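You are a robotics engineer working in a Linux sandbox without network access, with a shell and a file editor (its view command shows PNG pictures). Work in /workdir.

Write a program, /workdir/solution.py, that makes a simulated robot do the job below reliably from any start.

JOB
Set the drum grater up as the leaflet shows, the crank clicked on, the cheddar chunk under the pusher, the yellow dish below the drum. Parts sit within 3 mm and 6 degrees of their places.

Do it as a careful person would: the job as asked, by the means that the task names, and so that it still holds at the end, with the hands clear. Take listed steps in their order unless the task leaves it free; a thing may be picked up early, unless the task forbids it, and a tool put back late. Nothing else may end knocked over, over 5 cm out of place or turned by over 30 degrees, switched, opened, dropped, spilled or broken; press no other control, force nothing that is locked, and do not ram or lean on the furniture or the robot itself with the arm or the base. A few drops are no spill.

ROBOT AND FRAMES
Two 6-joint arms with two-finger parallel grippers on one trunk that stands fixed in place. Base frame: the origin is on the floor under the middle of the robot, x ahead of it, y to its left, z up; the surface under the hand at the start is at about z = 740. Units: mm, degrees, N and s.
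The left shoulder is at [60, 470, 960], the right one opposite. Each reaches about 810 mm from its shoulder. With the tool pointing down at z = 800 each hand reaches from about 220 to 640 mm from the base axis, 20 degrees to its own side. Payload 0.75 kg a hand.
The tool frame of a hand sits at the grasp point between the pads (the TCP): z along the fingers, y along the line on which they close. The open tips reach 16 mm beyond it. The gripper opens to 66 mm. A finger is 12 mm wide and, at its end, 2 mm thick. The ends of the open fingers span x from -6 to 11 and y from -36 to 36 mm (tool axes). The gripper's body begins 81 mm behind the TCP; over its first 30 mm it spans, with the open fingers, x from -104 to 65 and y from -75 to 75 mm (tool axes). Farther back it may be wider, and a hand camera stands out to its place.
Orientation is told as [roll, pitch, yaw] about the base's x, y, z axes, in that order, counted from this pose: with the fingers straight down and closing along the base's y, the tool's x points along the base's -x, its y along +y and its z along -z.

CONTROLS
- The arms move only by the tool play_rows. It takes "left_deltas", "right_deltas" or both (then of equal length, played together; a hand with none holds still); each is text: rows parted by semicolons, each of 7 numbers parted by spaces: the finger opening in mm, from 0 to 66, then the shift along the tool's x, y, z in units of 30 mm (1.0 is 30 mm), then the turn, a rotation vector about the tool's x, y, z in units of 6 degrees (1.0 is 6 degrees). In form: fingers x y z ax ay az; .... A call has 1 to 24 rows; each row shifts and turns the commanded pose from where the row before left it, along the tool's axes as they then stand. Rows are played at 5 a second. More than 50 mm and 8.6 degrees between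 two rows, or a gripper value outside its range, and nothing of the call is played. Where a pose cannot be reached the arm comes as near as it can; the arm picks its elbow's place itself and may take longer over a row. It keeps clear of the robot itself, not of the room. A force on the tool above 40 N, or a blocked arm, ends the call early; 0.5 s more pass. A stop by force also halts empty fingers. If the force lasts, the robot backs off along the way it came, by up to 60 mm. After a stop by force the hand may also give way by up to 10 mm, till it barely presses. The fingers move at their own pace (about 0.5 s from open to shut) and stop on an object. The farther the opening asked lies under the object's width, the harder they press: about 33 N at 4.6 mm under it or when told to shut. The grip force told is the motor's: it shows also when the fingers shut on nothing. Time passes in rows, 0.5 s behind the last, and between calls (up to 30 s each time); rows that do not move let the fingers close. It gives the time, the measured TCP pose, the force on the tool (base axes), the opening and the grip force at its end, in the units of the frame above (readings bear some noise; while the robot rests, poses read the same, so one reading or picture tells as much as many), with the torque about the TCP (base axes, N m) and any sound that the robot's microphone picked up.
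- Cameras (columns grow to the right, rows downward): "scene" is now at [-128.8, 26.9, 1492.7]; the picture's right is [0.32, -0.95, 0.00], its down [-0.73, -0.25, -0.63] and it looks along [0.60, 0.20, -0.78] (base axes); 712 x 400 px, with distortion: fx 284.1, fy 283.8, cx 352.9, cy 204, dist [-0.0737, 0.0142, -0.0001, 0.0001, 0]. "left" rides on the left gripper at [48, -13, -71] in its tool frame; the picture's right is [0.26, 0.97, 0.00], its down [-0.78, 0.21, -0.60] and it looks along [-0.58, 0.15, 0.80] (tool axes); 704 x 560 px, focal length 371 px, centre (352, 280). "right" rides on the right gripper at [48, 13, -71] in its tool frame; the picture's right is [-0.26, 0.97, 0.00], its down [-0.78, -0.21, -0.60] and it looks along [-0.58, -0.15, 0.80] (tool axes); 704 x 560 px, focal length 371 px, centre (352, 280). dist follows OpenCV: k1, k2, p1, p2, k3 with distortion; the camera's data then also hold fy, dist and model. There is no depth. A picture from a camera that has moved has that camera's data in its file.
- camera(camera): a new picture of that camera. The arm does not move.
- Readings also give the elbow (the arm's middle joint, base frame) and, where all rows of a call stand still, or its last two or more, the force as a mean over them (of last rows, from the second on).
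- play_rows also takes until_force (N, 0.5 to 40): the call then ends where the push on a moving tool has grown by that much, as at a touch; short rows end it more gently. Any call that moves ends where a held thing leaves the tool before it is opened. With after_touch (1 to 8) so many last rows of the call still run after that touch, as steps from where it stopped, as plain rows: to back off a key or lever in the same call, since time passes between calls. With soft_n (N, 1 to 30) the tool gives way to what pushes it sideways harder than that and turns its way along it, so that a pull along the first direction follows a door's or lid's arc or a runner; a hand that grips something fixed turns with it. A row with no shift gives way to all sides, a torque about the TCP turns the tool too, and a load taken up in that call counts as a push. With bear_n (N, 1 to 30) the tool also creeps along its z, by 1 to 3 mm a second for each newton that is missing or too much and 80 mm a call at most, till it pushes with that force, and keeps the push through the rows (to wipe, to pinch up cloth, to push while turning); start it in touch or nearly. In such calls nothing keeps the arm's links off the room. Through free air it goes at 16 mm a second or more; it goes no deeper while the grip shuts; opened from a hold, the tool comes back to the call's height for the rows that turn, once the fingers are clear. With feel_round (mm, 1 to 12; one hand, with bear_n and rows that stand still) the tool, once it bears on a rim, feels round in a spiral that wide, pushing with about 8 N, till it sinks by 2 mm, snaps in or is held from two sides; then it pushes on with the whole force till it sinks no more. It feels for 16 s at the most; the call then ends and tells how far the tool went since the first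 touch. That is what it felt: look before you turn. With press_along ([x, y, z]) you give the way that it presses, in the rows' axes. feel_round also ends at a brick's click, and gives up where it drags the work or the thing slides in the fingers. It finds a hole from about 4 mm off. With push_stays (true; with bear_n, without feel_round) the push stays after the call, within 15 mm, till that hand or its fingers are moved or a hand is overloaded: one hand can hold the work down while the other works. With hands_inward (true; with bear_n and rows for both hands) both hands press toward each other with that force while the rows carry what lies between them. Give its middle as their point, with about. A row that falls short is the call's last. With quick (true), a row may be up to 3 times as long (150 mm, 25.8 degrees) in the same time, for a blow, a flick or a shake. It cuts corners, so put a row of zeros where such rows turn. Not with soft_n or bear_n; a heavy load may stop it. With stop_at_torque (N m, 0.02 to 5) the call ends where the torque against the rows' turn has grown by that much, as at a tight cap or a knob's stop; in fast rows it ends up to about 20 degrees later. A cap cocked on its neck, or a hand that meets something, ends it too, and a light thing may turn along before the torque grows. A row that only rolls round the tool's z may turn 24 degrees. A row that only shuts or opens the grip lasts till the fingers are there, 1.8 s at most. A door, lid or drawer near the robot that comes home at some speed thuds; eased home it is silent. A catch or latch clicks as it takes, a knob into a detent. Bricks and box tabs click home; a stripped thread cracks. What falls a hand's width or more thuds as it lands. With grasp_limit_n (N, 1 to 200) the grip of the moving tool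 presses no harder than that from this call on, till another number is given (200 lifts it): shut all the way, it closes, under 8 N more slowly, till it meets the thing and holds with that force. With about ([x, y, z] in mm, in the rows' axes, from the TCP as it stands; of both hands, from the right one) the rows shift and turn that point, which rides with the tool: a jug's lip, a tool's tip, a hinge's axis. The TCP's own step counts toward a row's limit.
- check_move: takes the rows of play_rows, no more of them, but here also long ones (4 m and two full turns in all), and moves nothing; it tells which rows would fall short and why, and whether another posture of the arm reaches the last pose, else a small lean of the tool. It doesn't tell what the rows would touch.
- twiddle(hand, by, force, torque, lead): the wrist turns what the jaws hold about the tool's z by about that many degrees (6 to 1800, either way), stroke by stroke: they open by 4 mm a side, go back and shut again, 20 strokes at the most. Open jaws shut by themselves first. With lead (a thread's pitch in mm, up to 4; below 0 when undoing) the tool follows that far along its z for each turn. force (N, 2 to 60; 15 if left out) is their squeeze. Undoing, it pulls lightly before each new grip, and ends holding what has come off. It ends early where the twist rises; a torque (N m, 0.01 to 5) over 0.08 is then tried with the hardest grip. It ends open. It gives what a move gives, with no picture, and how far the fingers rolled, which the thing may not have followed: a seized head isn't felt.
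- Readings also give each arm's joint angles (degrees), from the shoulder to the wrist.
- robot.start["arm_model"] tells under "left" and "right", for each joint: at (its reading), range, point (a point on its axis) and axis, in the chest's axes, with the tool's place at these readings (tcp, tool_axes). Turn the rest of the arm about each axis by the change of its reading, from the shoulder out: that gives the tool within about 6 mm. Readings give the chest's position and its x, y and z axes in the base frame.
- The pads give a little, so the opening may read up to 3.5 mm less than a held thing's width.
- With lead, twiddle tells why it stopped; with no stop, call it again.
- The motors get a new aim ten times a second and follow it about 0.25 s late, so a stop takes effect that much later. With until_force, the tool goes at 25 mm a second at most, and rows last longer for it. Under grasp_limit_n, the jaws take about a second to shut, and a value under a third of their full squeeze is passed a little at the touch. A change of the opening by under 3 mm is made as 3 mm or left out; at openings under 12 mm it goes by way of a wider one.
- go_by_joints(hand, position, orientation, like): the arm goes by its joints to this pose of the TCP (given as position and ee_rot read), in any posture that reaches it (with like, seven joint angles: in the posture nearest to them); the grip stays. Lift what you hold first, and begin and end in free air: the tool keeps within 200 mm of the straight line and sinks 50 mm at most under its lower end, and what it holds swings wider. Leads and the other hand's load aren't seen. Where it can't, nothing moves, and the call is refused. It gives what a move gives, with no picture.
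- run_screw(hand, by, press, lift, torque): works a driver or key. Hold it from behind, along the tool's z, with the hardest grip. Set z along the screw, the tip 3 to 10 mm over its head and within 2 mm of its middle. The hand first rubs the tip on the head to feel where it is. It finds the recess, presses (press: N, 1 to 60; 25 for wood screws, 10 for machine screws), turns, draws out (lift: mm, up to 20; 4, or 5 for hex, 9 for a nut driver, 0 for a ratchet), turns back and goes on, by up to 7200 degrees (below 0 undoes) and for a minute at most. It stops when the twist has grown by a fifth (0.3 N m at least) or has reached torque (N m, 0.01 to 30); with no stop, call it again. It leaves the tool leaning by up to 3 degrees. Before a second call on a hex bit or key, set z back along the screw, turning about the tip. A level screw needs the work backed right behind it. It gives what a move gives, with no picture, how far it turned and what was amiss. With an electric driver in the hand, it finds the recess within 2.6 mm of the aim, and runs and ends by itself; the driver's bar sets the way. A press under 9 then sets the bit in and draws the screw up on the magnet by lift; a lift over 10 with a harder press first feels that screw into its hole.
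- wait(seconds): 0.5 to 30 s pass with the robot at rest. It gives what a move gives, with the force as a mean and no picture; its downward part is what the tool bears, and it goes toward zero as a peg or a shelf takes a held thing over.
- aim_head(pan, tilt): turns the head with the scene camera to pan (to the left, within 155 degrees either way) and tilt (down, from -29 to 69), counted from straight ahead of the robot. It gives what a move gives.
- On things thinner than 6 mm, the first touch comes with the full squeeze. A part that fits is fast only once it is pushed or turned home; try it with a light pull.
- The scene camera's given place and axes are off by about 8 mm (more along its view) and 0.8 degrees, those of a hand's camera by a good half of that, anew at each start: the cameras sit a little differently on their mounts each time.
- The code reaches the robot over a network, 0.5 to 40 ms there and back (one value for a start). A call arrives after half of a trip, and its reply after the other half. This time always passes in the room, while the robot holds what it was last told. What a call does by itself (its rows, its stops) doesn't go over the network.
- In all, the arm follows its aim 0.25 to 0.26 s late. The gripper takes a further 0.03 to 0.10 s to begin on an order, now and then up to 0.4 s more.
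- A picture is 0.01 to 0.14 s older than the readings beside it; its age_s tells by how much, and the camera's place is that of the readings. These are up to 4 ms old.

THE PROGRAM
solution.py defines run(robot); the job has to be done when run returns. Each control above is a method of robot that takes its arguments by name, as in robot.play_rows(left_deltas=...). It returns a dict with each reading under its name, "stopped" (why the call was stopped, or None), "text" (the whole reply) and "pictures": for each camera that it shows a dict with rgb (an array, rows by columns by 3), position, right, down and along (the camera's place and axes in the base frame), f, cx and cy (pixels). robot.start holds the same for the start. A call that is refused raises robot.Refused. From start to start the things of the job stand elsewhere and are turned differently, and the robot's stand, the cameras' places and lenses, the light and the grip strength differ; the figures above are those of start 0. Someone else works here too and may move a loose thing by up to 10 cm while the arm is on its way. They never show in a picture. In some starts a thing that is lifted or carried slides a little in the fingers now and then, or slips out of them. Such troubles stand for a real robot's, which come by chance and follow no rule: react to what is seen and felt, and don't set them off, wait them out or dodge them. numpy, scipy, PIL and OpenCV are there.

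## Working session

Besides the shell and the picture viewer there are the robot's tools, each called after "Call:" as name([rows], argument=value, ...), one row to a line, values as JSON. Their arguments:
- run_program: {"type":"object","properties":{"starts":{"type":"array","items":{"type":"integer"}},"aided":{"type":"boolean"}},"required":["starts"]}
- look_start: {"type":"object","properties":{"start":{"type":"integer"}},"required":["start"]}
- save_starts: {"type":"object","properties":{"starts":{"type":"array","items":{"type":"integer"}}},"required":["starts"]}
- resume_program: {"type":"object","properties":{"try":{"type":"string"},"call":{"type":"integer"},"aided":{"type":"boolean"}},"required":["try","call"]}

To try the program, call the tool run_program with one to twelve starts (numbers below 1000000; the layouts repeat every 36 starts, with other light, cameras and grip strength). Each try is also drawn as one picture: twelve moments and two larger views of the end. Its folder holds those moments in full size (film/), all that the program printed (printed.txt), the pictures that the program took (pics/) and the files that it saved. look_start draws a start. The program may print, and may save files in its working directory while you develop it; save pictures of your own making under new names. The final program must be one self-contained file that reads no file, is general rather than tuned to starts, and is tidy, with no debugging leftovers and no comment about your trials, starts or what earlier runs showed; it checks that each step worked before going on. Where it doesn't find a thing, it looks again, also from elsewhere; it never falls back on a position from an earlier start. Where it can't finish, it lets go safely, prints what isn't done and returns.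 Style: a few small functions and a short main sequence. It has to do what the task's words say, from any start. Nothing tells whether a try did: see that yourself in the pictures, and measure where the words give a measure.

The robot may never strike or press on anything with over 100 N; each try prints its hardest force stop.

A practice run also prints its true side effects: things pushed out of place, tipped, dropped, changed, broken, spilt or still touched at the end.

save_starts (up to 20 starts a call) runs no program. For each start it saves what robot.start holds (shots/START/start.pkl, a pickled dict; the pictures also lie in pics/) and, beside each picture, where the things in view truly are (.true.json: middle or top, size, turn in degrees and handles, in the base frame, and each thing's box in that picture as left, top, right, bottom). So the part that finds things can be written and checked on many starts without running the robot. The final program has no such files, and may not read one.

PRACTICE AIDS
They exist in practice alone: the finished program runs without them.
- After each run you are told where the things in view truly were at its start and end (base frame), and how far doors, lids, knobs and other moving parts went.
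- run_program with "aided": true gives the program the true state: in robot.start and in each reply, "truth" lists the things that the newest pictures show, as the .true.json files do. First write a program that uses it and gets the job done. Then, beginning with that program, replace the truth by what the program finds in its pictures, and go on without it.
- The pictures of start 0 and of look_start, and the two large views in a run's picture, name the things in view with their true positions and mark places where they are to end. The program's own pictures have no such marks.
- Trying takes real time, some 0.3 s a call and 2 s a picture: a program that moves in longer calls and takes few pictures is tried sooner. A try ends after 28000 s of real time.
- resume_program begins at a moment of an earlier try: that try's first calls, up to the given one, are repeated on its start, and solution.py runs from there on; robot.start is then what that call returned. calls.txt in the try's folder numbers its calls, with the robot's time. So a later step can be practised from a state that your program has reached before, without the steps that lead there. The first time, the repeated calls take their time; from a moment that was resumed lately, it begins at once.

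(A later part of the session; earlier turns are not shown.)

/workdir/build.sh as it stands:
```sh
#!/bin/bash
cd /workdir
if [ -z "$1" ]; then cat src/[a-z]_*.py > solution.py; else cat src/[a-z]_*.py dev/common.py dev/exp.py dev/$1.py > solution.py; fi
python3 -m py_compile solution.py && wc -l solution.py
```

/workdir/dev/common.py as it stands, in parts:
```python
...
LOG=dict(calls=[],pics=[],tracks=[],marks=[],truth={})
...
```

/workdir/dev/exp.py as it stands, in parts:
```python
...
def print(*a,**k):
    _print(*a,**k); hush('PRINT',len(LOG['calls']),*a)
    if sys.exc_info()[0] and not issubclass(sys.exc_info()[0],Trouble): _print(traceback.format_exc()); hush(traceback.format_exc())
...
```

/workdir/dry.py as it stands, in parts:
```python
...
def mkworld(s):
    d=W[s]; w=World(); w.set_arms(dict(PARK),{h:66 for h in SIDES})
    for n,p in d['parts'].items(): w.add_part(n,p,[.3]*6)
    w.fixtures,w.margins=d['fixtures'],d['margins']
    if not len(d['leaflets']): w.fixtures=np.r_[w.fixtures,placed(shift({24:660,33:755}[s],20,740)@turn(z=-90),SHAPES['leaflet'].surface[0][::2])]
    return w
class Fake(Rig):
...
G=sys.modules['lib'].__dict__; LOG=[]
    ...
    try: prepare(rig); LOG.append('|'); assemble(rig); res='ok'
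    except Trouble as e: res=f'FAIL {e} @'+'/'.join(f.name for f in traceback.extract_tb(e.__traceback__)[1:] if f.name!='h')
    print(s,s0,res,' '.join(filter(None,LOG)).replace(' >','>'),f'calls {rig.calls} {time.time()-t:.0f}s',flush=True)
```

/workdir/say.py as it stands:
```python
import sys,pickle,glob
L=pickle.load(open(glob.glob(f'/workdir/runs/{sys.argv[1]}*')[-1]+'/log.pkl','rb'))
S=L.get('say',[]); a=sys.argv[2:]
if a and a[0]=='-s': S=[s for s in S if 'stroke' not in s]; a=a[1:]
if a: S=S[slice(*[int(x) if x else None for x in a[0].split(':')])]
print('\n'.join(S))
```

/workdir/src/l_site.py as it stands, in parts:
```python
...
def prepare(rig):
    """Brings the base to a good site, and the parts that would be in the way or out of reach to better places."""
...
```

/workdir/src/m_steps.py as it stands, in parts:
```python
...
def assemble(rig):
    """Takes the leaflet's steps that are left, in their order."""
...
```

```bash
cd /workdir && python3 say.py 049_start176 | grep -v "^parts\|stroke" | cut -c1-130 | head -34;  python3 say.py 048_start178 | grep -v "^parts" | cut -c1-150 | grep -B4 -A10 "left the tool" | head -24
```

```text
plan crank right 0 tilt 30 60 w 24.2 sk 0 at -1.4 0.0 20.4 to [533.  45. 865.]
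 [229] hold crank True 22.9 q0.94 -0.5 -0.0 -0.6 0.3 0.3 0.5
 [233] hold crank True 22.9 q0.95 -0.1 -0.0 -1.1 0.1 -2.0 0.7
[233 t=483] == fetched crank
PRINT 17 guard: something holds up the right hand [11.3, 6.9, 0.1]
 [236] hold crank False 22.9 q0.98 1.2 -0.0 -1.7 -0.3 -11.5 0.3
plan crank right 185 tilt 64 18 w 24.2 sk 0 at 2.0 0.1 19.3 to [ 520. -104.  740.]
 [239] hold crank True 22.9 q0.99 1.1 -0.1 -1.3 -0.3 -12.0 0.1
[244 t=502] == down
[268 t=574] == survey
plan pusher right 735 tilt 45 45 w 44.0 sk 0 at -8.5 -0.0 65.2 to [452. -66. 740.]
 [278] hold pusher True 42.8 q1.00 -0.3 0.1 -0.4 0.0 -0.1 -0.0
 [280] hold pusher True 42.8 q1.00 -0.3 0.1 -0.4 -0.0 -0.0 0.0
[285 t=602] == down
  turn drum lead 89
plan crank right 0 tilt 14 75 w 24.2 sk 0 at -5.0 -0.0 19.0 to [534.  45. 865.]
 [299] hold crank True 22.9 q0.97 -0.3 0.0 -1.4 -0.0 -0.1 0.9
 [302] hold crank True 22.9 q0.99 -0.3 0.1 -1.8 -0.0 -0.0 1.1
[302 t=638] == fetched crank
 [306] lined 0.9 -2.8 21.4 -0.7 0.1 -1.3 sd 0.4 0.4 0.3 0.5 0.3 1.5
guide drum left 0 tilt 21 sk 0
 [329] hold crank True 22.9 q0.97 -0.1 0.0 -1.9 -0.2 0.1 0.9
[330] TEXT None heard: snap
  turn crank lead 1349
hangs 3.0
[337 t=705] == crank
plan cheddar left 1 tilt 60 59 w 38 sk 0 at 0.0 4.6 39.1 to [535.  88. 894.]
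 [349] hold cheddar True 37.6 q0.56 -0.8 -0.1 0.0 -0.4 -1.9 -0.0
 [351] hold cheddar True 37.6 q0.72 -0.9 -0.1 -0.2 -0.6 -3.2 -0.1
[351 t=735] == fetched cheddar
 [355] lined -1.3 1.7 26.1 2.5 -0.1 -0.6 sd 0.4 0.3 0.2 0.6 0.3 0.5
 [363] hold cheddar True 37.6 q0.91 0.2 -0.1 0.4 -0.4 -1.8 -0.0
 [367] seated cheddar -0.7 0.0 -1.1 -0.9 1.6 0.1
[367 t=758] == cheddar
 [197] hold crank True 20.3 q0.95 -1.1 -0.1 -0.0 -0.2 0.7 0.0
[202 t=420] == down
plan crank left 3 tilt 15 86 w 24.2 sk 0 at -0.8 -0.0 20.5 to [489.  95. 865.]
 [214] hold crank True 22.9 q0.92 0.3 0.1 0.1 0.5 0.1 0.8
[215] TEXT stopped in row 5 (left hand): the held thing left the tool; the commanded pose is now the measured one stopped in row 5 (left hand): the he
PRINT 215 Looking again: stopped in row 5 (left hand): the held thing left the tool; the commanded pose is now the measured one.
[241 t=521] == survey
  turn drum lead 79
plan crank left 3 tilt 15 86 w 24.2 sk 0 at 5.0 0.0 19.0 to [489.  95. 865.]
 [255] hold crank True 23.0 q0.91 -2.4 0.2 3.9 0.1 -1.1 -0.5
 [259] hold crank False 23.0 q0.98 2.9 0.2 4.3 0.3 4.6 0.0
plan crank left 3 tilt 86 87 w 24.2 sk 0 at 8.0 -0.2 23.0 to [489.  95. 865.]
 [261] hold crank True 23.0 q0.98 2.9 0.2 4.4 0.4 4.5 0.1
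[261 t=566] == fetched crank
 [266] lined -1.0 -1.2 21.5 -0.2 0.2 0.2 sd 0.3 0.4 0.3 0.3 0.3 1.4
guide drum right 0 tilt 31 sk 0
```

```bash
cd /workdir && ./build.sh main && du -sh runs && df -h /workdir | tail -1
```

```text
2501 solution.py
1.4G	runs
/dev/vda        252G  3.1G   79G   4% /
```

Call:
run_program(starts=[184,188,192,195,197,212])

```text
start 184: the program ran to its end; ended at 925 s after 436 calls; force stops 0; side effects: none; picture: runs/050_start184/film.png
truly, at the start (base frame, mm): grater base middle [361.0, -60.0, 760.0], turned 179.0 degrees; grater column middle [349.0, 30.0, 777.0], turned -94.0 degrees; grater housing middle [552.0, 105.0, 790.0], turned 89.0 degrees; shredding drum middle [443.0, 162.0, 795.0], turned -44.0 degrees; cheddar chunk middle [330.0, 228.0, 761.0], turned -71.0 degrees; feed chute middle [385.0, -256.0, 770.0], turned 13.0 degrees; food pusher middle [390.0, -165.0, 773.0], turned -176.0 degrees; yellow dish middle [315.0, 119.0, 761.0], turned -80.0 degrees; grater crank middle [529.0, -82.0, 752.0], turned -180.0 degrees; cinnamon tin middle [435.0, 320.0, 748.0], turned 0.0 degrees; yellow mailer right inner wall middle [391.0, 427.0, 741.0], turned to 0.0 degrees (shut 90.0, open 0.0); yellow mailer right wall top middle [391.0, 459.0, 741.0], turned to 0.0 degrees (shut 90.0, open 0.0)
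truly, at the end (base frame, mm): grater base middle [361.0, -60.0, 760.0], turned 179.0 degrees; grater housing middle [321.0, -59.0, 861.0], turned 178.0 degrees; shredding drum middle [322.0, -59.0, 865.0], turned 88.0 degrees; cheddar chunk middle [320.0, -58.0, 914.0], turned 178.0 degrees; feed chute middle [320.0, -59.0, 930.0], turned -2.0 degrees; food pusher middle [320.0, -59.0, 968.0], turned 178.0 degrees; yellow dish middle [411.0, -61.0, 777.0], turned -23.0 degrees; grater crank middle [258.0, -56.0, 831.0], turned 87.0 degrees; cinnamon tin middle [435.0, 320.0, 748.0], turned 0.0 degrees; yellow mailer right inner wall middle [391.0, 427.0, 741.0], turned to 0.0 degrees (shut 90.0, open 0.0); yellow mailer right wall top middle [391.0, 459.0, 741.0], turned to 0.0 degrees (shut 90.0, open 0.0); yellow mailer right outer wall middle [391.0, 492.0, 741.0], turned to -0.0 degrees (shut 90.0, open 0.0); yellow mailer right back ear middle [473.0, 501.0, 741.0], turned to 0.0 degrees (shut 90.0, open 0.0); yellow mailer right front ear middle [308.0, 501.0, 741.0], turned to -0.0 degrees (shut 90.0, open 0.0); yellow mailer right lid wing middle [556.0, 511.0, 741.0], turned to 0.0 degrees (shut 90.0, open 0.0); yellow mailer middle [391.0, 610.0, 741.0], turned -90.0 degrees
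truly, parts that move: yellow mailer right inner wall turns from 90 (shut) to 0 (open) degrees: 0 at the start, 0 to 0 on the way, 0 at the end; yellow mailer right wall top turns from 90 (shut) to 0 (open) degrees: 0 at the start, 0 to 0 on the way, 0 at the end; yellow mailer right outer wall turns from 90 (shut) to 0 (open) degrees: -0 at the start, -0 to -0 on the way, -0 at the end; yellow mailer right back ear turns from 90 (shut) to 0 (open) degrees: 0 at the start, 0 to 0 on the way, 0 at the end; yellow mailer right front ear turns from 90 (shut) to 0 (open) degrees: -0 at the start, -0 to -0 on the way, -0 at the end; yellow mailer right lid wing turns from 90 (shut) to 0 (open) degrees: 0 at the start, 0 to 0 on the way, 0 at the end; yellow mailer front wall turns from 90 (shut) to 0 (open) degrees: 0 at the start, 0 to 0 on the way, 0 at the end; yellow mailer lid turns from 90 (shut) to 0 (open) degrees: -0 at the start, -0 to -0 on the way, -0 at the end
Looking again: stopped in row 7 (left hand): the held thing left the tool; the commanded pose is now the measured one.

start 188: the program ran to its end; ended at 1123 s after 527 calls; force stops 0; side effects: none; picture: runs/050_start188/film.png
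truly, at the start (base frame, mm): grater base middle [566.0, 7.0, 760.0], turned -78.0 degrees; grater column middle [428.0, -53.0, 777.0], turned -177.0 degrees; grater housing middle [584.0, 281.0, 790.0], turned 104.0 degrees; shredding drum middle [399.0, 319.0, 795.0], turned 163.0 degrees; cheddar chunk middle [554.0, 181.0, 761.0], turned 103.0 degrees; feed chute middle [376.0, -116.0, 770.0], turned -88.0 degrees; food pusher middle [619.0, -152.0, 773.0], turned 143.0 degrees; yellow dish middle [382.0, 124.0, 761.0], turned -91.0 degrees; grater crank middle [478.0, -217.0, 752.0], turned -22.0 degrees; cinnamon tin middle [485.0, 370.0, 748.0], turned 0.0 degrees
truly, at the end (base frame, mm): grater base middle [549.0, 10.0, 760.0], turned -78.0 degrees; grater column middle [558.0, -29.0, 793.0], turned 102.0 degrees; grater housing middle [558.0, -29.0, 861.0], turned -78.0 degrees; shredding drum middle [558.0, -30.0, 865.0], turned 6.0 degrees; cheddar chunk middle [558.0, -29.0, 914.0], turned 102.0 degrees; feed chute middle [558.0, -29.0, 930.0], turned -78.0 degrees; food pusher middle [558.0, -29.0, 968.0], turned -78.0 degrees; yellow dish middle [540.0, 58.0, 778.0], turned 172.0 degrees; grater crank middle [572.0, -92.0, 831.0], turned 16.0 degrees; cinnamon tin middle [485.0, 370.0, 748.0], turned 0.0 degrees; yellow mailer right inner wall middle [441.0, 477.0, 741.0], turned to 0.0 degrees (shut 90.0, open 0.0); yellow mailer right wall top middle [441.0, 509.0, 741.0], turned to 0.0 degrees (shut 90.0, open 0.0); yellow mailer right outer wall middle [441.0, 542.0, 741.0], turned to -0.0 degrees (shut 90.0, open 0.0); yellow mailer right front ear middle [358.0, 551.0, 741.0], turned to -0.0 degrees (shut 90.0, open 0.0); yellow mailer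 right back ear middle [523.0, 551.0, 741.0], turned to 0.0 degrees (shut 90.0, open 0.0); yellow mailer right lid wing middle [606.0, 561.0, 741.0], turned to 0.0 degrees (shut 90.0, open 0.0)
truly, parts that move: yellow mailer right inner wall turns from 90 (shut) to 0 (open) degrees: 0 at the start, 0 to 0 on the way, 0 at the end; yellow mailer right wall top turns from 90 (shut) to 0 (open) degrees: 0 at the start, 0 to 0 on the way, 0 at the end; yellow mailer right outer wall turns from 90 (shut) to 0 (open) degrees: -0 at the start, -0 to -0 on the way, -0 at the end; yellow mailer right front ear turns from 90 (shut) to 0 (open) degrees: -0 at the start, -0 to -0 on the way, -0 at the end; yellow mailer right back ear turns from 90 (shut) to 0 (open) degrees: 0 at the start, 0 to 0 on the way, 0 at the end; yellow mailer right lid wing turns from 90 (shut) to 0 (open) degrees: 0 at the start, 0 to 0 on the way, 0 at the end; yellow mailer front wall turns from 90 (shut) to 0 (open) degrees: 0 at the start, 0 to 0 on the way, 0 at the end
Looking again: stopped in row 3 (left hand): the held thing left the tool; the commanded pose is now the measured one.

start 192: the program ran to its end; ended at 928 s after 446 calls; force stops 0; side effects: none; picture: runs/050_start192/film.png
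truly, at the start (base frame, mm): grater base middle [541.0, 127.0, 760.0], turned -107.0 degrees; grater column middle [316.0, 43.0, 777.0], turned -22.0 degrees; grater housing middle [572.0, 319.0, 790.0], turned -99.0 degrees; shredding drum middle [413.0, 170.0, 795.0], turned -8.0 degrees; cheddar chunk middle [398.0, 10.0, 761.0], turned 124.0 degrees; feed chute middle [485.0, -39.0, 770.0], turned 5.0 degrees; food pusher middle [375.0, -87.0, 773.0], turned 111.0 degrees; yellow dish middle [351.0, 272.0, 761.0], turned 176.0 degrees; grater crank middle [567.0, -52.0, 763.0], turned -104.0 degrees; cinnamon tin middle [485.0, 470.0, 748.0], turned 0.0 degrees; yellow mailer right inner wall middle [441.0, 577.0, 741.0], turned to 0.0 degrees (shut 90.0, open 0.0); yellow mailer right wall top middle [441.0, 609.0, 741.0], turned to 0.0 degrees (shut 90.0, open 0.0); yellow mailer right outer wall middle [441.0, 642.0, 741.0], turned to -0.0 degrees (shut 90.0, open 0.0); leaflet middle [796.0, 144.0, 873.0], turned -76.0 degrees; yellow mailer right front ear middle [358.0, 651.0, 741.0], turned to -0.0 degrees (shut 90.0, open 0.0)
truly, at the end (base frame, mm): grater base middle [541.0, 128.0, 760.0], turned -107.0 degrees; grater column middle [530.0, 89.0, 793.0], turned -107.0 degrees; grater housing middle [529.0, 89.0, 861.0], turned -107.0 degrees; shredding drum middle [530.0, 89.0, 865.0], turned 164.0 degrees; cheddar chunk middle [529.0, 89.0, 914.0], turned 73.0 degrees; feed chute middle [529.0, 89.0, 930.0], turned 72.0 degrees; food pusher middle [530.0, 88.0, 968.0], turned 72.0 degrees; yellow dish middle [557.0, 175.0, 778.0], turned -92.0 degrees; grater crank middle [511.0, 28.0, 831.0], turned -15.0 degrees; cinnamon tin middle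 [485.0, 470.0, 748.0], turned 0.0 degrees; yellow mailer right inner wall middle [441.0, 577.0, 741.0], turned to 0.0 degrees (shut 90.0, open 0.0); yellow mailer right wall top middle [441.0, 609.0, 741.0], turned to 0.0 degrees (shut 90.0, open 0.0); yellow mailer right outer wall middle [441.0, 642.0, 741.0], turned to -0.0 degrees (shut 90.0, open 0.0); yellow mailer right front ear middle [358.0, 651.0, 741.0], turned to -0.0 degrees (shut 90.0, open 0.0); yellow mailer right back ear middle [523.0, 651.0, 741.0], turned to 0.0 degrees (shut 90.0, open 0.0)
truly, parts that move: yellow mailer right inner wall turns from 90 (shut) to 0 (open) degrees: 0 at the start, 0 to 0 on the way, 0 at the end; yellow mailer right wall top turns from 90 (shut) to 0 (open) degrees: 0 at the start, 0 to 0 on the way, 0 at the end; yellow mailer right outer wall turns from 90 (shut) to 0 (open) degrees: -0 at the start, -0 to -0 on the way, -0 at the end; yellow mailer right front ear turns from 90 (shut) to 0 (open) degrees: -0 at the start, -0 to -0 on the way, -0 at the end; yellow mailer right back ear turns from 90 (shut) to 0 (open) degrees: 0 at the start, 0 to 0 on the way, 0 at the end; yellow mailer right lid wing turns from 90 (shut) to 0 (open) degrees: 0 at the start, 0 to 0 on the way, 0 at the end

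start 195: the program ran to its end; ended at 1074 s after 500 calls; force stops 0; side effects: none; picture: runs/050_start195/film.png
truly, at the start (base frame, mm): grater base middle [488.0, 40.0, 760.0], turned -89.0 degrees; grater column middle [361.0, 92.0, 777.0], turned 131.0 degrees; grater housing middle [546.0, 244.0, 790.0], turned 116.0 degrees; shredding drum middle [441.0, 283.0, 795.0], turned -107.0 degrees; cheddar chunk middle [370.0, -7.0, 761.0], turned -49.0 degrees; feed chute middle [331.0, -136.0, 770.0], turned -110.0 degrees; food pusher middle [440.0, -116.0, 773.0], turned -102.0 degrees; yellow dish middle [324.0, 251.0, 761.0], turned -103.0 degrees; grater crank middle [588.0, 86.0, 752.0], turned -81.0 degrees; cinnamon tin middle [435.0, 370.0, 748.0], turned 0.0 degrees; yellow mailer right inner wall middle [391.0, 477.0, 741.0], turned to 0.0 degrees (shut 90.0, open 0.0); yellow mailer right wall top middle [391.0, 509.0, 741.0], turned to 0.0 degrees (shut 90.0, open 0.0)
truly, at the end (base frame, mm): grater base middle [488.0, 40.0, 760.0], turned -89.0 degrees; grater column middle [488.0, 0.0, 793.0], turned 91.0 degrees; grater housing middle [488.0, 0.0, 861.0], turned -90.0 degrees; shredding drum middle [489.0, 0.0, 865.0], turned 0.0 degrees; cheddar chunk middle [489.0, -1.0, 914.0], turned 90.0 degrees; feed chute middle [489.0, 0.0, 930.0], turned 90.0 degrees; food pusher middle [490.0, 1.0, 968.0], turned 90.0 degrees; yellow dish middle [486.0, 90.0, 777.0], turned 68.0 degrees; grater crank middle [490.0, -64.0, 831.0], turned 1.0 degrees; cinnamon tin middle [435.0, 370.0, 748.0], turned 0.0 degrees; yellow mailer right inner wall middle [391.0, 477.0, 741.0], turned to 0.0 degrees (shut 90.0, open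 0.0); yellow mailer right wall top middle [391.0, 509.0, 741.0], turned to 0.0 degrees (shut 90.0, open 0.0); yellow mailer right outer wall middle [391.0, 542.0, 741.0], turned to -0.0 degrees (shut 90.0, open 0.0); yellow mailer right back ear middle [473.0, 551.0, 741.0], turned to 0.0 degrees (shut 90.0, open 0.0); yellow mailer right front ear middle [308.0, 551.0, 741.0], turned to -0.0 degrees (shut 90.0, open 0.0); yellow mailer right lid wing middle [556.0, 561.0, 741.0], turned to 0.0 degrees (shut 90.0, open 0.0)
truly, parts that move: yellow mailer right inner wall turns from 90 (shut) to 0 (open) degrees: 0 at the start, 0 to 0 on the way, 0 at the end; yellow mailer right wall top turns from 90 (shut) to 0 (open) degrees: 0 at the start, 0 to 0 on the way, 0 at the end; yellow mailer right outer wall turns from 90 (shut) to 0 (open) degrees: -0 at the start, -0 to -0 on the way, -0 at the end; yellow mailer right back ear turns from 90 (shut) to 0 (open) degrees: 0 at the start, 0 to 0 on the way, 0 at the end; yellow mailer right front ear turns from 90 (shut) to 0 (open) degrees: -0 at the start, -0 to -0 on the way, -0 at the end; yellow mailer right lid wing turns from 90 (shut) to 0 (open) degrees: 0 at the start, 0 to 0 on the way, 0 at the end; yellow mailer front wall turns from 90 (shut) to 0 (open) degrees: 0 at the start, 0 to 0 on the way, 0 at the end

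start 197: the program ran to its end; ended at 1176 s after 521 calls; force stops 0; side effects: none; picture: runs/050_start197/film.png
truly, at the start (base frame, mm): grater base middle [520.0, 38.0, 760.0], turned -80.0 degrees; grater column middle [647.0, 80.0, 777.0], turned 131.0 degrees; grater housing middle [592.0, 279.0, 790.0], turned -100.0 degrees; shredding drum middle [414.0, 231.0, 795.0], turned 6.0 degrees; cheddar chunk middle [604.0, 182.0, 761.0], turned 165.0 degrees; feed chute middle [352.0, -158.0, 770.0], turned 70.0 degrees; food pusher middle [548.0, -149.0, 773.0], turned 38.0 degrees; yellow dish middle [368.0, 106.0, 761.0], turned 124.0 degrees; grater crank middle [336.0, -6.0, 752.0], turned -163.0 degrees; cinnamon tin middle [485.0, 420.0, 748.0], turned 0.0 degrees; yellow mailer right inner wall middle [441.0, 527.0, 741.0], turned to 0.0 degrees (shut 90.0, open 0.0)
truly, at the end (base frame, mm): grater base middle [520.0, 38.0, 760.0], turned -80.0 degrees; grater column middle [527.0, -1.0, 793.0], turned 100.0 degrees; grater housing middle [528.0, -1.0, 861.0], turned -80.0 degrees; shredding drum middle [528.0, -1.0, 865.0], turned 2.0 degrees; cheddar chunk middle [528.0, -1.0, 914.0], turned 100.0 degrees; feed chute middle [528.0, -2.0, 930.0], turned 100.0 degrees; food pusher middle [528.0, -1.0, 968.0], turned 100.0 degrees; yellow dish middle [511.0, 88.0, 777.0], turned 21.0 degrees; grater crank middle [539.0, -64.0, 831.0], turned 14.0 degrees; cinnamon tin middle [485.0, 420.0, 748.0], turned 0.0 degrees; yellow mailer right inner wall middle [441.0, 527.0, 741.0], turned to 0.0 degrees (shut 90.0, open 0.0); yellow mailer right wall top middle [441.0, 559.0, 741.0], turned to 0.0 degrees (shut 90.0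, open 0.0); yellow mailer right outer wall middle [441.0, 592.0, 741.0], turned to -0.0 degrees (shut 90.0, open 0.0); yellow mailer right front ear middle [358.0, 601.0, 741.0], turned to -0.0 degrees (shut 90.0, open 0.0); yellow mailer right back ear middle [523.0, 601.0, 741.0], turned to 0.0 degrees (shut 90.0, open 0.0)
truly, parts that move: yellow mailer right inner wall turns from 90 (shut) to 0 (open) degrees: 0 at the start, 0 to 0 on the way, 0 at the end; yellow mailer right wall top turns from 90 (shut) to 0 (open) degrees: 0 at the start, 0 to 0 on the way, 0 at the end; yellow mailer right outer wall turns from 90 (shut) to 0 (open) degrees: -0 at the start, -0 to -0 on the way, -0 at the end; yellow mailer right front ear turns from 90 (shut) to 0 (open) degrees: -0 at the start, -0 to -0 on the way, -0 at the end; yellow mailer right back ear turns from 90 (shut) to 0 (open) degrees: 0 at the start, 0 to 0 on the way, 0 at the end; yellow mailer right lid wing turns from 90 (shut) to 0 (open) degrees: 0 at the start, 0 to 0 on the way, 0 at the end; yellow mailer front wall turns from 90 (shut) to 0 (open) degrees: 0 at the start, 0 to 0 on the way, 0 at the end

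start 212: the program ran to its end; ended at 1016 s after 490 calls; force stops 0; side effects: none; picture: runs/050_start212/film.png
truly, at the start (base frame, mm): grater base middle [535.0, 120.0, 760.0], turned -91.0 degrees; grater column middle [383.0, -42.0, 777.0], turned 87.0 degrees; grater housing middle [608.0, 305.0, 790.0], turned 84.0 degrees; shredding drum middle [362.0, 177.0, 795.0], turned 156.0 degrees; cheddar chunk middle [439.0, 39.0, 761.0], turned -101.0 degrees; feed chute middle [367.0, -122.0, 770.0], turned 123.0 degrees; food pusher middle [540.0, -32.0, 773.0], turned -94.0 degrees; yellow dish middle [433.0, 301.0, 761.0], turned -155.0 degrees; grater crank middle [463.0, -95.0, 752.0], turned 129.0 degrees; cinnamon tin middle [485.0, 470.0, 748.0], turned 0.0 degrees; yellow mailer right inner wall middle [441.0, 577.0, 741.0], turned to 0.0 degrees (shut 90.0, open 0.0)
truly, at the end (base frame, mm): grater base middle [535.0, 120.0, 760.0], turned -91.0 degrees; grater column middle [535.0, 80.0, 793.0], turned 89.0 degrees; grater housing middle [534.0, 80.0, 861.0], turned -91.0 degrees; shredding drum middle [535.0, 80.0, 865.0], turned 1.0 degrees; cheddar chunk middle [536.0, 79.0, 914.0], turned -91.0 degrees; feed chute middle [534.0, 80.0, 930.0], turned 89.0 degrees; food pusher middle [535.0, 80.0, 968.0], turned -91.0 degrees; yellow dish middle [535.0, 170.0, 777.0], turned 52.0 degrees; grater crank middle [534.0, 17.0, 831.0], turned 1.0 degrees; cinnamon tin middle [485.0, 470.0, 748.0], turned 0.0 degrees; yellow mailer right inner wall middle [441.0, 577.0, 741.0], turned to 0.0 degrees (shut 90.0, open 0.0); yellow mailer right wall top middle [441.0, 609.0, 741.0], turned to 0.0 degrees (shut 90.0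, open 0.0); yellow mailer right outer wall middle [441.0, 642.0, 741.0], turned to -0.0 degrees (shut 90.0, open 0.0); yellow mailer right front ear middle [358.0, 651.0, 741.0], turned to -0.0 degrees (shut 90.0, open 0.0); yellow mailer right back ear middle [523.0, 651.0, 741.0], turned to 0.0 degrees (shut 90.0, open 0.0)
truly, parts that move: yellow mailer right inner wall turns from 90 (shut) to 0 (open) degrees: 0 at the start, 0 to 0 on the way, 0 at the end; yellow mailer right wall top turns from 90 (shut) to 0 (open) degrees: 0 at the start, 0 to 0 on the way, 0 at the end; yellow mailer right outer wall turns from 90 (shut) to 0 (open) degrees: -0 at the start, -0 to -0 on the way, -0 at the end; yellow mailer right front ear turns from 90 (shut) to 0 (open) degrees: -0 at the start, -0 to -0 on the way, -0 at the end; yellow mailer right back ear turns from 90 (shut) to 0 (open) degrees: 0 at the start, 0 to 0 on the way, 0 at the end; yellow mailer right lid wing turns from 90 (shut) to 0 (open) degrees: 0 at the start, 0 to 0 on the way, 0 at the end
```

```bash
cd /workdir && ./build.sh && python3 lint.py && cp solution.py old/solution_final_a.py && cp -r src old/src_final_a && sed -n 1,32p solution.py && grep -n "open(\|pickle\|truth\|print(" solution.py
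```

```text
2396 solution.py
long route 26
unused run 2391
lines 2397 >120: 0 >128: []
comments: [" mean and spread of a picture's tones, counted from those of the table", 'p < self.seat.depth - 2 and attempt:  # on the square shaft, but askew']
"""Assembles the drum grater in the leaflet's order.

The parts are found by fitting their shapes to the pictures. One Kalman filter holds their poses together with the
errors of the arms and cameras, so that every picture also calibrates the robot. Lengths are in mm, angles in degrees.
"""
from collections import Counter
from contextlib import suppress
from copy import deepcopy
from dataclasses import dataclass, field, replace
from functools import cache, cached_property

import cv2
import numpy as np
from numpy.linalg import inv, norm, solve
from scipy.ndimage import distance_transform_edt
from scipy.spatial import ConvexHull, cKDTree
from scipy.spatial.distance import cdist
from scipy.spatial.transform import Rotation

TABLE = 740.0
OPEN = 66.0
SIDES = {"left": 1, "right": -1}
RANDOM = np.random.default_rng(0)


class Trouble(Exception):
    """A step did not go as planned."""


class Stuck(Trouble):
    """No plan was found for a step."""

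2366:    print("Not done:", ", ".join(rig.world.undone) or "the crank does not hang straight down")
2382:            print(f"Looking again: {mishap}.")
```

Call:
run_program(starts=[216,218,219,222,225,226])

```text
start 216: the program ran to its end; ended at 1038 s after 481 calls; force stops 0; side effects: none; picture: runs/051_start216/film.png
truly, at the start (base frame, mm): grater base middle [551.0, -9.0, 760.0], turned 99.0 degrees; grater column middle [348.0, -106.0, 777.0], turned 136.0 degrees; grater housing middle [582.0, 184.0, 790.0], turned 103.0 degrees; shredding drum middle [433.0, -71.0, 795.0], turned 1.0 degrees; cheddar chunk middle [615.0, -249.0, 761.0], turned 172.0 degrees; feed chute middle [494.0, -252.0, 770.0], turned -68.0 degrees; food pusher middle [570.0, -191.0, 773.0], turned 180.0 degrees; yellow dish middle [406.0, 197.0, 761.0], turned -33.0 degrees; grater crank middle [347.0, -199.0, 752.0], turned 104.0 degrees; cinnamon tin middle [485.0, 320.0, 748.0], turned 0.0 degrees; yellow mailer right inner wall middle [441.0, 427.0, 741.0], turned to 0.0 degrees (shut 90.0, open 0.0)
truly, at the end (base frame, mm): grater base middle [551.0, -9.0, 760.0], turned 99.0 degrees; grater column middle [545.0, 30.0, 793.0], turned 98.0 degrees; grater housing middle [545.0, 30.0, 861.0], turned 97.0 degrees; shredding drum middle [545.0, 30.0, 865.0], turned -32.0 degrees; cheddar chunk middle [546.0, 30.0, 914.0], turned 97.0 degrees; feed chute middle [544.0, 30.0, 930.0], turned -83.0 degrees; food pusher middle [545.0, 30.0, 968.0], turned 97.0 degrees; yellow dish middle [558.0, -59.0, 777.0], turned -53.0 degrees; grater crank middle [537.0, 93.0, 831.0], turned -88.0 degrees; yellow mailer right inner wall middle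 [441.0, 427.0, 741.0], turned to 0.0 degrees (shut 90.0, open 0.0); cinnamon tin middle [485.0, 320.0, 748.0], turned 0.0 degrees; yellow mailer right wall top middle [441.0, 459.0, 741.0], turned to 0.0 degrees (shut 90.0, open 0.0); yellow mailer right outer wall middle [441.0, 492.0, 741.0], turned to -0.0 degrees (shut 90.0, open 0.0); yellow mailer right front ear middle [358.0, 501.0, 741.0], turned to -0.0 degrees (shut 90.0, open 0.0); yellow mailer right back ear middle [523.0, 501.0, 741.0], turned to 0.0 degrees (shut 90.0, open 0.0); yellow mailer front wall middle [357.0, 610.0, 741.0], turned to 0.0 degrees (shut 90.0, open 0.0)
truly, parts that move: yellow mailer right inner wall turns from 90 (shut) to 0 (open) degrees: 0 at the start, 0 to 0 on the way, 0 at the end; yellow mailer right wall top turns from 90 (shut) to 0 (open) degrees: 0 at the start, 0 to 0 on the way, 0 at the end; yellow mailer right outer wall turns from 90 (shut) to 0 (open) degrees: -0 at the start, -0 to -0 on the way, -0 at the end; yellow mailer right front ear turns from 90 (shut) to 0 (open) degrees: -0 at the start, -0 to -0 on the way, -0 at the end; yellow mailer right back ear turns from 90 (shut) to 0 (open) degrees: 0 at the start, 0 to 0 on the way, 0 at the end; yellow mailer front wall turns from 90 (shut) to 0 (open) degrees: 0 at the start, 0 to 0 on the way, 0 at the end; yellow mailer right lid wing turns from 90 (shut) to 0 (open) degrees: 0 at the start, 0 to 0 on the way, 0 at the end
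Looking again: the cheddar is not where it was.

start 218: the program ran to its end; ended at 1044 s after 524 calls; force stops 0; side effects: none; picture: runs/051_start218/film.png
truly, at the start (base frame, mm): grater base middle [530.0, 141.0, 760.0], turned 94.0 degrees; grater column middle [391.0, 38.0, 777.0], turned -13.0 degrees; grater housing middle [541.0, 327.0, 790.0], turned -136.0 degrees; shredding drum middle [379.0, 144.0, 795.0], turned -59.0 degrees; cheddar chunk middle [574.0, -14.0, 761.0], turned -144.0 degrees; feed chute middle [302.0, -73.0, 770.0], turned 70.0 degrees; food pusher middle [397.0, -160.0, 773.0], turned 174.0 degrees; yellow dish middle [318.0, 355.0, 761.0], turned -83.0 degrees; grater crank middle [486.0, -70.0, 752.0], turned -94.0 degrees; cinnamon tin middle [435.0, 420.0, 748.0], turned 0.0 degrees; yellow mailer right inner wall middle [390.0, 527.0, 741.0], turned to 0.0 degrees (shut 90.0, open 0.0); yellow mailer right wall top middle [390.0, 559.0, 741.0], turned to 0.0 degrees (shut 90.0, open 0.0)
truly, at the end (base frame, mm): grater base middle [533.0, 18.0, 760.0], turned 91.0 degrees; grater column middle [532.0, 58.0, 793.0], turned -89.0 degrees; grater housing middle [532.0, 58.0, 861.0], turned 92.0 degrees; shredding drum middle [532.0, 58.0, 865.0], turned 1.0 degrees; cheddar chunk middle [533.0, 57.0, 914.0], turned -88.0 degrees; feed chute middle [532.0, 58.0, 930.0], turned 92.0 degrees; food pusher middle [533.0, 57.0, 968.0], turned 92.0 degrees; yellow dish middle [535.0, -31.0, 777.0], turned 30.0 degrees; grater crank middle [530.0, 121.0, 831.0], turned 0.0 degrees; cinnamon tin middle [435.0, 420.0, 748.0], turned 0.0 degrees; yellow mailer right inner wall middle [390.0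, 527.0, 741.0], turned to 0.0 degrees (shut 90.0, open 0.0); yellow mailer right wall top middle [390.0, 559.0, 741.0], turned to 0.0 degrees (shut 90.0, open 0.0); yellow mailer right outer wall middle [390.0, 592.0, 741.0], turned to -0.0 degrees (shut 90.0, open 0.0); yellow mailer right back ear middle [472.0, 602.0, 741.0], turned to 0.0 degrees (shut 90.0, open 0.0); yellow mailer right front ear middle [308.0, 601.0, 741.0], turned to -0.0 degrees (shut 90.0, open 0.0); yellow mailer right lid wing middle [556.0, 612.0, 741.0], turned to 0.0 degrees (shut 90.0, open 0.0)
truly, parts that move: yellow mailer right inner wall turns from 90 (shut) to 0 (open) degrees: 0 at the start, 0 to 0 on the way, 0 at the end; yellow mailer right wall top turns from 90 (shut) to 0 (open) degrees: 0 at the start, 0 to 0 on the way, 0 at the end; yellow mailer right outer wall turns from 90 (shut) to 0 (open) degrees: -0 at the start, -0 to -0 on the way, -0 at the end; yellow mailer right back ear turns from 90 (shut) to 0 (open) degrees: 0 at the start, 0 to 0 on the way, 0 at the end; yellow mailer right front ear turns from 90 (shut) to 0 (open) degrees: -0 at the start, -0 to -0 on the way, -0 at the end; yellow mailer right lid wing turns from 90 (shut) to 0 (open) degrees: 0 at the start, 0 to 0 on the way, 0 at the end

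start 219: the program ran to its end; ended at 1070 s after 523 calls; force stops 0; side effects: none; picture: runs/051_start219/film.png
truly, at the start (base frame, mm): grater base middle [505.0, 86.0, 760.0], turned -74.0 degrees; grater column middle [622.0, 83.0, 777.0], turned -174.0 degrees; grater housing middle [601.0, 368.0, 790.0], turned 155.0 degrees; shredding drum middle [534.0, 271.0, 795.0], turned 73.0 degrees; cheddar chunk middle [454.0, 255.0, 761.0], turned -23.0 degrees; feed chute middle [346.0, -47.0, 770.0], turned -128.0 degrees; food pusher middle [356.0, -136.0, 773.0], turned 134.0 degrees; yellow dish middle [349.0, 222.0, 761.0], turned -21.0 degrees; grater crank middle [476.0, -125.0, 752.0], turned 85.0 degrees; cinnamon tin middle [485.0, 420.0, 748.0], turned 0.0 degrees; yellow mailer right inner wall middle [441.0, 527.0, 741.0], turned to 0.0 degrees (shut 90.0, open 0.0)
truly, at the end (base frame, mm): grater base middle [506.0, 92.0, 760.0], turned -85.0 degrees; grater column middle [509.0, 52.0, 793.0], turned 95.0 degrees; grater housing middle [509.0, 53.0, 861.0], turned -85.0 degrees; shredding drum middle [509.0, 53.0, 865.0], turned 7.0 degrees; cheddar chunk middle [509.0, 54.0, 914.0], turned 95.0 degrees; feed chute middle [509.0, 52.0, 930.0], turned -85.0 degrees; food pusher middle [510.0, 53.0, 968.0], turned 95.0 degrees; yellow dish middle [502.0, 141.0, 777.0], turned -143.0 degrees; grater crank middle [514.0, -10.0, 831.0], turned -177.0 degrees; cinnamon tin middle [485.0, 420.0, 748.0], turned 0.0 degrees; yellow mailer right inner wall middle [441.0, 527.0, 741.0], turned to 0.0 degrees (shut 90.0, open 0.0); yellow mailer right wall top middle [441.0, 559.0, 741.0], turned to 0.0 degrees (shut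 90.0, open 0.0); yellow mailer right outer wall middle [441.0, 592.0, 741.0], turned to -0.0 degrees (shut 90.0, open 0.0); yellow mailer right front ear middle [358.0, 601.0, 741.0], turned to -0.0 degrees (shut 90.0, open 0.0); yellow mailer right back ear middle [523.0, 601.0, 741.0], turned to 0.0 degrees (shut 90.0, open 0.0); yellow mailer right lid wing middle [606.0, 611.0, 741.0], turned to 0.0 degrees (shut 90.0, open 0.0)
truly, parts that move: yellow mailer right inner wall turns from 90 (shut) to 0 (open) degrees: 0 at the start, 0 to 0 on the way, 0 at the end; yellow mailer right wall top turns from 90 (shut) to 0 (open) degrees: 0 at the start, 0 to 0 on the way, 0 at the end; yellow mailer right outer wall turns from 90 (shut) to 0 (open) degrees: -0 at the start, -0 to -0 on the way, -0 at the end; yellow mailer right front ear turns from 90 (shut) to 0 (open) degrees: -0 at the start, -0 to -0 on the way, -0 at the end; yellow mailer right back ear turns from 90 (shut) to 0 (open) degrees: 0 at the start, 0 to 0 on the way, 0 at the end; yellow mailer right lid wing turns from 90 (shut) to 0 (open) degrees: 0 at the start, 0 to 0 on the way, 0 at the end; yellow mailer front wall turns from 90 (shut) to 0 (open) degrees: 0 at the start, 0 to 0 on the way, 0 at the end

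start 222: the program ran to its end; ended at 1626 s after 874 calls; force stops 0; side effects: none; picture: runs/051_start222/film.png
truly, at the start (base frame, mm): grater base middle [592.0, 80.0, 760.0], turned -99.0 degrees; grater column middle [416.0, -82.0, 777.0], turned -54.0 degrees; grater housing middle [457.0, 25.0, 790.0], turned -40.0 degrees; shredding drum middle [486.0, 283.0, 795.0], turned -42.0 degrees; cheddar chunk middle [447.0, 179.0, 761.0], turned 42.0 degrees; feed chute middle [507.0, -143.0, 770.0], turned -169.0 degrees; food pusher middle [350.0, 71.0, 773.0], turned 111.0 degrees; yellow dish middle [344.0, 192.0, 761.0], turned -90.0 degrees; grater crank middle [608.0, -109.0, 752.0], turned -123.0 degrees; cinnamon tin middle [485.0, 420.0, 748.0], turned 0.0 degrees; yellow mailer right inner wall middle [441.0, 527.0, 741.0], turned to 0.0 degrees (shut 90.0, open 0.0); yellow mailer right wall top middle [441.0, 559.0, 741.0], turned to 0.0 degrees (shut 90.0, open 0.0)
truly, at the end (base frame, mm): grater base middle [592.0, 80.0, 760.0], turned -99.0 degrees; grater column middle [585.0, 41.0, 793.0], turned 80.0 degrees; grater housing middle [586.0, 41.0, 861.0], turned -100.0 degrees; shredding drum middle [586.0, 40.0, 865.0], turned 170.0 degrees; cheddar chunk middle [586.0, 41.0, 914.0], turned -100.0 degrees; feed chute middle [585.0, 40.0, 930.0], turned -100.0 degrees; food pusher middle [586.0, 40.0, 968.0], turned -100.0 degrees; yellow dish middle [601.0, 129.0, 778.0], turned -8.0 degrees; grater crank middle [576.0, -23.0, 831.0], turned -9.0 degrees; cinnamon tin middle [485.0, 420.0, 748.0], turned 0.0 degrees; yellow mailer right inner wall middle [441.0, 527.0, 741.0], turned to 0.0 degrees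 (shut 90.0, open 0.0); yellow mailer right wall top middle [441.0, 559.0, 741.0], turned to 0.0 degrees (shut 90.0, open 0.0); yellow mailer right outer wall middle [441.0, 592.0, 741.0], turned to -0.0 degrees (shut 90.0, open 0.0); yellow mailer right front ear middle [358.0, 601.0, 741.0], turned to -0.0 degrees (shut 90.0, open 0.0); yellow mailer right back ear middle [523.0, 601.0, 741.0], turned to 0.0 degrees (shut 90.0, open 0.0)
truly, parts that move: yellow mailer right inner wall turns from 90 (shut) to 0 (open) degrees: 0 at the start, 0 to 0 on the way, 0 at the end; yellow mailer right wall top turns from 90 (shut) to 0 (open) degrees: 0 at the start, 0 to 0 on the way, 0 at the end; yellow mailer right outer wall turns from 90 (shut) to 0 (open) degrees: -0 at the start, -0 to -0 on the way, -0 at the end; yellow mailer right front ear turns from 90 (shut) to 0 (open) degrees: -0 at the start, -0 to -0 on the way, -0 at the end; yellow mailer right back ear turns from 90 (shut) to 0 (open) degrees: 0 at the start, 0 to 0 on the way, 0 at the end; yellow mailer right lid wing turns from 90 (shut) to 0 (open) degrees: 0 at the start, 0 to 0 on the way, 0 at the end; yellow mailer front wall turns from 90 (shut) to 0 (open) degrees: 0 at the start, 0 to 0 on the way, 0 at the end
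Looking again: the steps do not come to an end.

start 225: the program ran to its end; ended at 1411 s after 659 calls; force stops 0; side effects: none; picture: runs/051_start225/film.png
truly, at the start (base frame, mm): grater base middle [589.0, -6.0, 760.0], turned 0.0 degrees; grater column middle [487.0, 115.0, 777.0], turned -38.0 degrees; grater housing middle [405.0, 102.0, 790.0], turned -112.0 degrees; shredding drum middle [622.0, 280.0, 795.0], turned -91.0 degrees; cheddar chunk middle [374.0, 9.0, 761.0], turned 16.0 degrees; feed chute middle [408.0, -67.0, 770.0], turned -14.0 degrees; food pusher middle [525.0, -171.0, 773.0], turned -170.0 degrees; yellow dish middle [429.0, 275.0, 761.0], turned 111.0 degrees; grater crank middle [669.0, -133.0, 752.0], turned 88.0 degrees
truly, at the end (base frame, mm): grater base middle [535.0, -54.0, 760.0], turned 88.0 degrees; grater column middle [536.0, -14.0, 793.0], turned 88.0 degrees; grater housing middle [536.0, -14.0, 861.0], turned 88.0 degrees; shredding drum middle [536.0, -13.0, 865.0], turned -2.0 degrees; cheddar chunk middle [536.0, -14.0, 914.0], turned 88.0 degrees; feed chute middle [536.0, -14.0, 930.0], turned 88.0 degrees; food pusher middle [535.0, -14.0, 968.0], turned -92.0 degrees; yellow dish middle [534.0, -103.0, 778.0], turned -180.0 degrees; grater crank middle [537.0, 50.0, 831.0], turned -178.0 degrees; cinnamon tin middle [535.0, 420.0, 748.0], turned 0.0 degrees; yellow mailer right inner wall middle [490.0, 527.0, 741.0], turned to 0.0 degrees (shut 90.0, open 0.0); yellow mailer right wall top middle [490.0, 559.0, 741.0], turned to 0.0 degrees (shut 90.0, open 0.0); yellow mailer right front ear middle [408.0, 602.0, 741.0], turned to -0.0 degrees (shut 90.0, open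 0.0); yellow mailer right outer wall middle [490.0, 592.0, 741.0], turned to -0.0 degrees (shut 90.0, open 0.0); yellow mailer right back ear middle [572.0, 602.0, 741.0], turned to 0.0 degrees (shut 90.0, open 0.0)
truly, parts that move: yellow mailer right inner wall turns from 90 (shut) to 0 (open) degrees: 0 at the start, 0 to 0 on the way, 0 at the end; yellow mailer right wall top turns from 90 (shut) to 0 (open) degrees: 0 at the start, 0 to 0 on the way, 0 at the end; yellow mailer right front ear turns from 90 (shut) to 0 (open) degrees: -0 at the start, -0 to -0 on the way, -0 at the end; yellow mailer right outer wall turns from 90 (shut) to 0 (open) degrees: -0 at the start, -0 to -0 on the way, -0 at the end; yellow mailer right back ear turns from 90 (shut) to 0 (open) degrees: 0 at the start, 0 to 0 on the way, 0 at the end; yellow mailer right lid wing turns from 90 (shut) to 0 (open) degrees: 0 at the start, 0 to 0 on the way, 0 at the end
Looking again: stopped in row 4 (right hand): the held thing left the tool; the commanded pose is now the measured one.
Looking again: the base is not where it was.
Looking again: the housing is not where it was.

start 226: the program ran to its end; ended at 1357 s after 601 calls; force stops 0; side effects: none; picture: runs/051_start226/film.png
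truly, at the start (base frame, mm): grater base middle [490.0, 45.0, 760.0], turned 14.0 degrees; grater column middle [333.0, 230.0, 777.0], turned -9.0 degrees; grater housing middle [536.0, 215.0, 790.0], turned -119.0 degrees; shredding drum middle [425.0, 184.0, 795.0], turned 89.0 degrees; cheddar chunk middle [569.0, -195.0, 761.0], turned -116.0 degrees; feed chute middle [307.0, -186.0, 770.0], turned 29.0 degrees; food pusher middle [399.0, -134.0, 773.0], turned -156.0 degrees; yellow dish middle [300.0, 142.0, 761.0], turned -87.0 degrees; grater crank middle [303.0, -47.0, 752.0], turned 61.0 degrees; cinnamon tin middle [435.0, 320.0, 748.0], turned 0.0 degrees; yellow mailer right inner wall middle [391.0, 427.0, 741.0], turned to 0.0 degrees (shut 90.0, open 0.0); yellow mailer right wall top middle [391.0, 459.0, 741.0], turned to 0.0 degrees (shut 90.0, open 0.0)
truly, at the end (base frame, mm): grater base middle [507.0, -50.0, 760.0], turned 81.0 degrees; grater column middle [513.0, -10.0, 793.0], turned 80.0 degrees; grater housing middle [513.0, -10.0, 861.0], turned 79.0 degrees; shredding drum middle [513.0, -9.0, 865.0], turned -11.0 degrees; cheddar chunk middle [512.0, -11.0, 914.0], turned -100.0 degrees; feed chute middle [513.0, -10.0, 930.0], turned -100.0 degrees; food pusher middle [512.0, -10.0, 968.0], turned 80.0 degrees; yellow dish middle [498.0, -99.0, 777.0], turned -65.0 degrees; grater crank middle [525.0, 53.0, 831.0], turned -22.0 degrees; cinnamon tin middle [435.0, 320.0, 748.0], turned 0.0 degrees; yellow mailer right inner wall middle [391.0, 427.0, 741.0], turned to 0.0 degrees (shut 90.0, open 0.0); yellow mailer right wall top middle [391.0, 459.0, 741.0], turned to 0.0 degrees (shut 90.0, open 0.0); yellow mailer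 right outer wall middle [391.0, 492.0, 741.0], turned to -0.0 degrees (shut 90.0, open 0.0); yellow mailer right back ear middle [473.0, 501.0, 741.0], turned to 0.0 degrees (shut 90.0, open 0.0); yellow mailer right front ear middle [308.0, 501.0, 741.0], turned to -0.0 degrees (shut 90.0, open 0.0); yellow mailer right lid wing middle [556.0, 511.0, 741.0], turned to 0.0 degrees (shut 90.0, open 0.0)
truly, parts that move: yellow mailer right inner wall turns from 90 (shut) to 0 (open) degrees: 0 at the start, 0 to 0 on the way, 0 at the end; yellow mailer right wall top turns from 90 (shut) to 0 (open) degrees: 0 at the start, 0 to 0 on the way, 0 at the end; yellow mailer right outer wall turns from 90 (shut) to 0 (open) degrees: -0 at the start, -0 to -0 on the way, -0 at the end; yellow mailer right back ear turns from 90 (shut) to 0 (open) degrees: 0 at the start, 0 to 0 on the way, 0 at the end; yellow mailer right front ear turns from 90 (shut) to 0 (open) degrees: -0 at the start, -0 to -0 on the way, -0 at the end; yellow mailer right lid wing turns from 90 (shut) to 0 (open) degrees: 0 at the start, 0 to 0 on the way, 0 at the end; yellow mailer front wall turns from 90 (shut) to 0 (open) degrees: 0 at the start, 0 to 0 on the way, 0 at the end; yellow mailer lid turns from 90 (shut) to 0 (open) degrees: -0 at the start, -0 to -0 on the way, -0 at the end
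Looking again: cannot make out the base.
Looking again: stopped in row 7 (right hand): the held thing left the tool; the commanded pose is now the measured one.
Looking again: stopped in row 7 (right hand): the held thing left the tool; the commanded pose is now the measured one.
```

View /workdir/runs/051_start222/film.png

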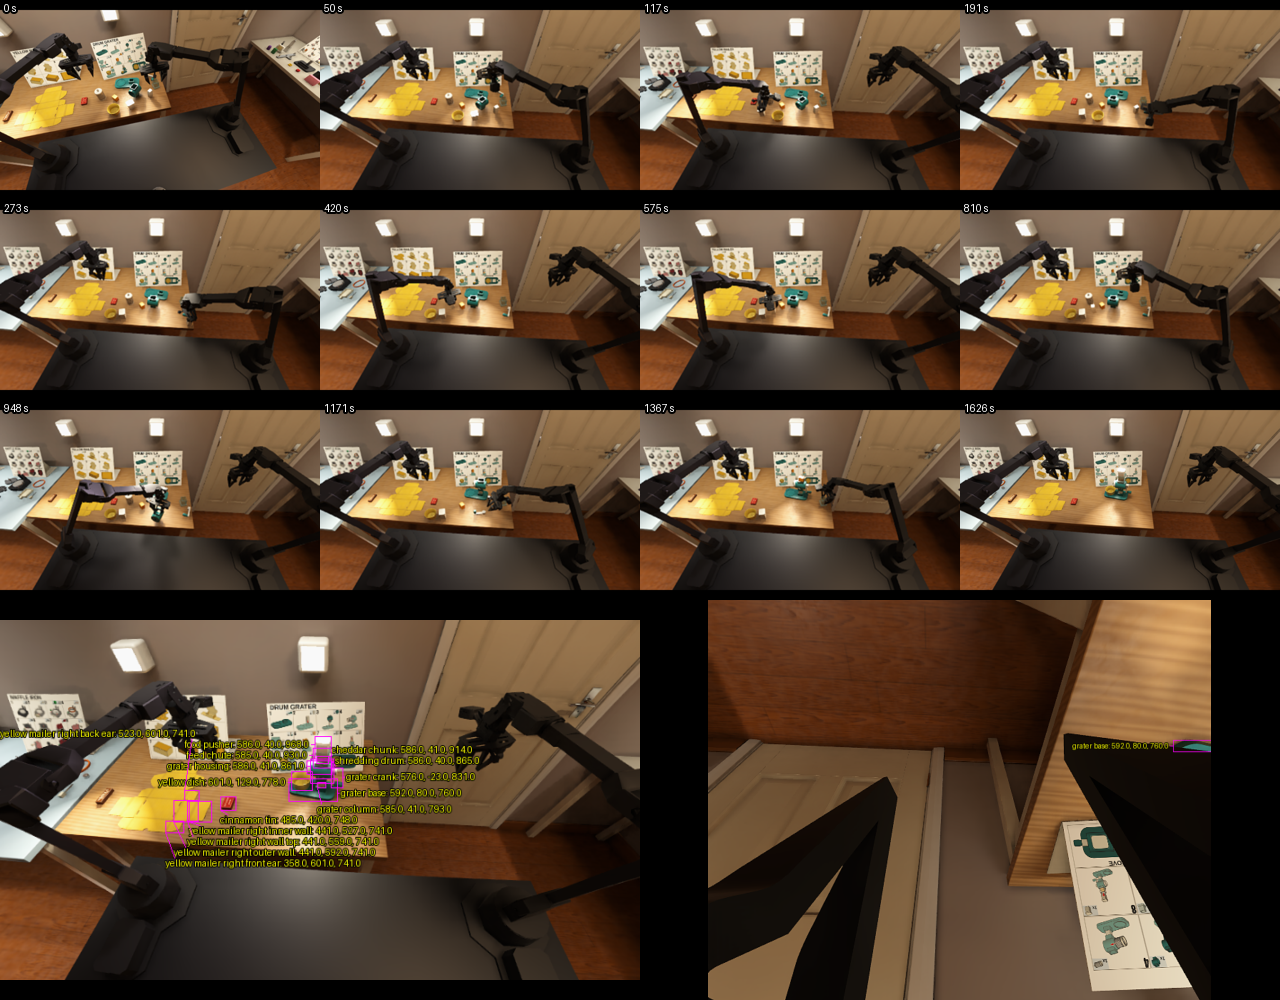

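```bash
cd /workdir && grep aim_head runs/051_start222/calls.txt; for s in 6 6 6 6; do :; done; cat > t.py <<'E'
import dry,sys
from dry import *
for seed in range(int(sys.argv[1]),int(sys.argv[2])):
    G['RANDOM']=np.random.default_rng(seed); LOG.clear(); rig=Fake(mkworld(6)); t=time.time()
    try: prepare(rig); LOG.append('|'); assemble(rig); res='ok'
    except Trouble as e: res=f'FAIL {e}'
    print(seed,res,' '.join(filter(None,LOG)).replace(' >','>'),rig.calls,flush=True)
E
(OMP_NUM_THREADS=1 timeout 400 python3 t.py 1 5 & OMP_NUM_THREADS=1 timeout 400 python3 t.py 5 9; wait) | cut -c1-260
```

```text
3 8.0 s aim_head
431 767.5 s aim_head
852 1559.3 s aim_head
5 ok | colR colL houL houL druL druL craR craR craR cheL cheL chuR chuL pusL disL 356
1 ok | colR colL houL houL druL druR druL craR craL craR cheL cheL chuR chuL pusL disL 376
6 ok | colR colL houL houL druL druL craR craR craR cheL cheL chuR chuL pusL disL 356
2 ok | colR colL houL houL druL druR druL craR craR craR cheL cheL chuR chuL pusL disL 375
7 ok | colR colL houL houL druL druL craR craR craR cheL cheL chuR chuL pusL disL 356
3 ok | colR colL houL houL druL druR druL craR craL craR cheL cheL chuR chuL pusL disL 376
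8 ok | colR colL houL houL druL druL craR craR craR cheL cheL chuR chuL pusL disL 357
4 ok | colR colL houL houL druL druR druL craR craL craR cheL cheL chuR chuL pusL disL 376
```

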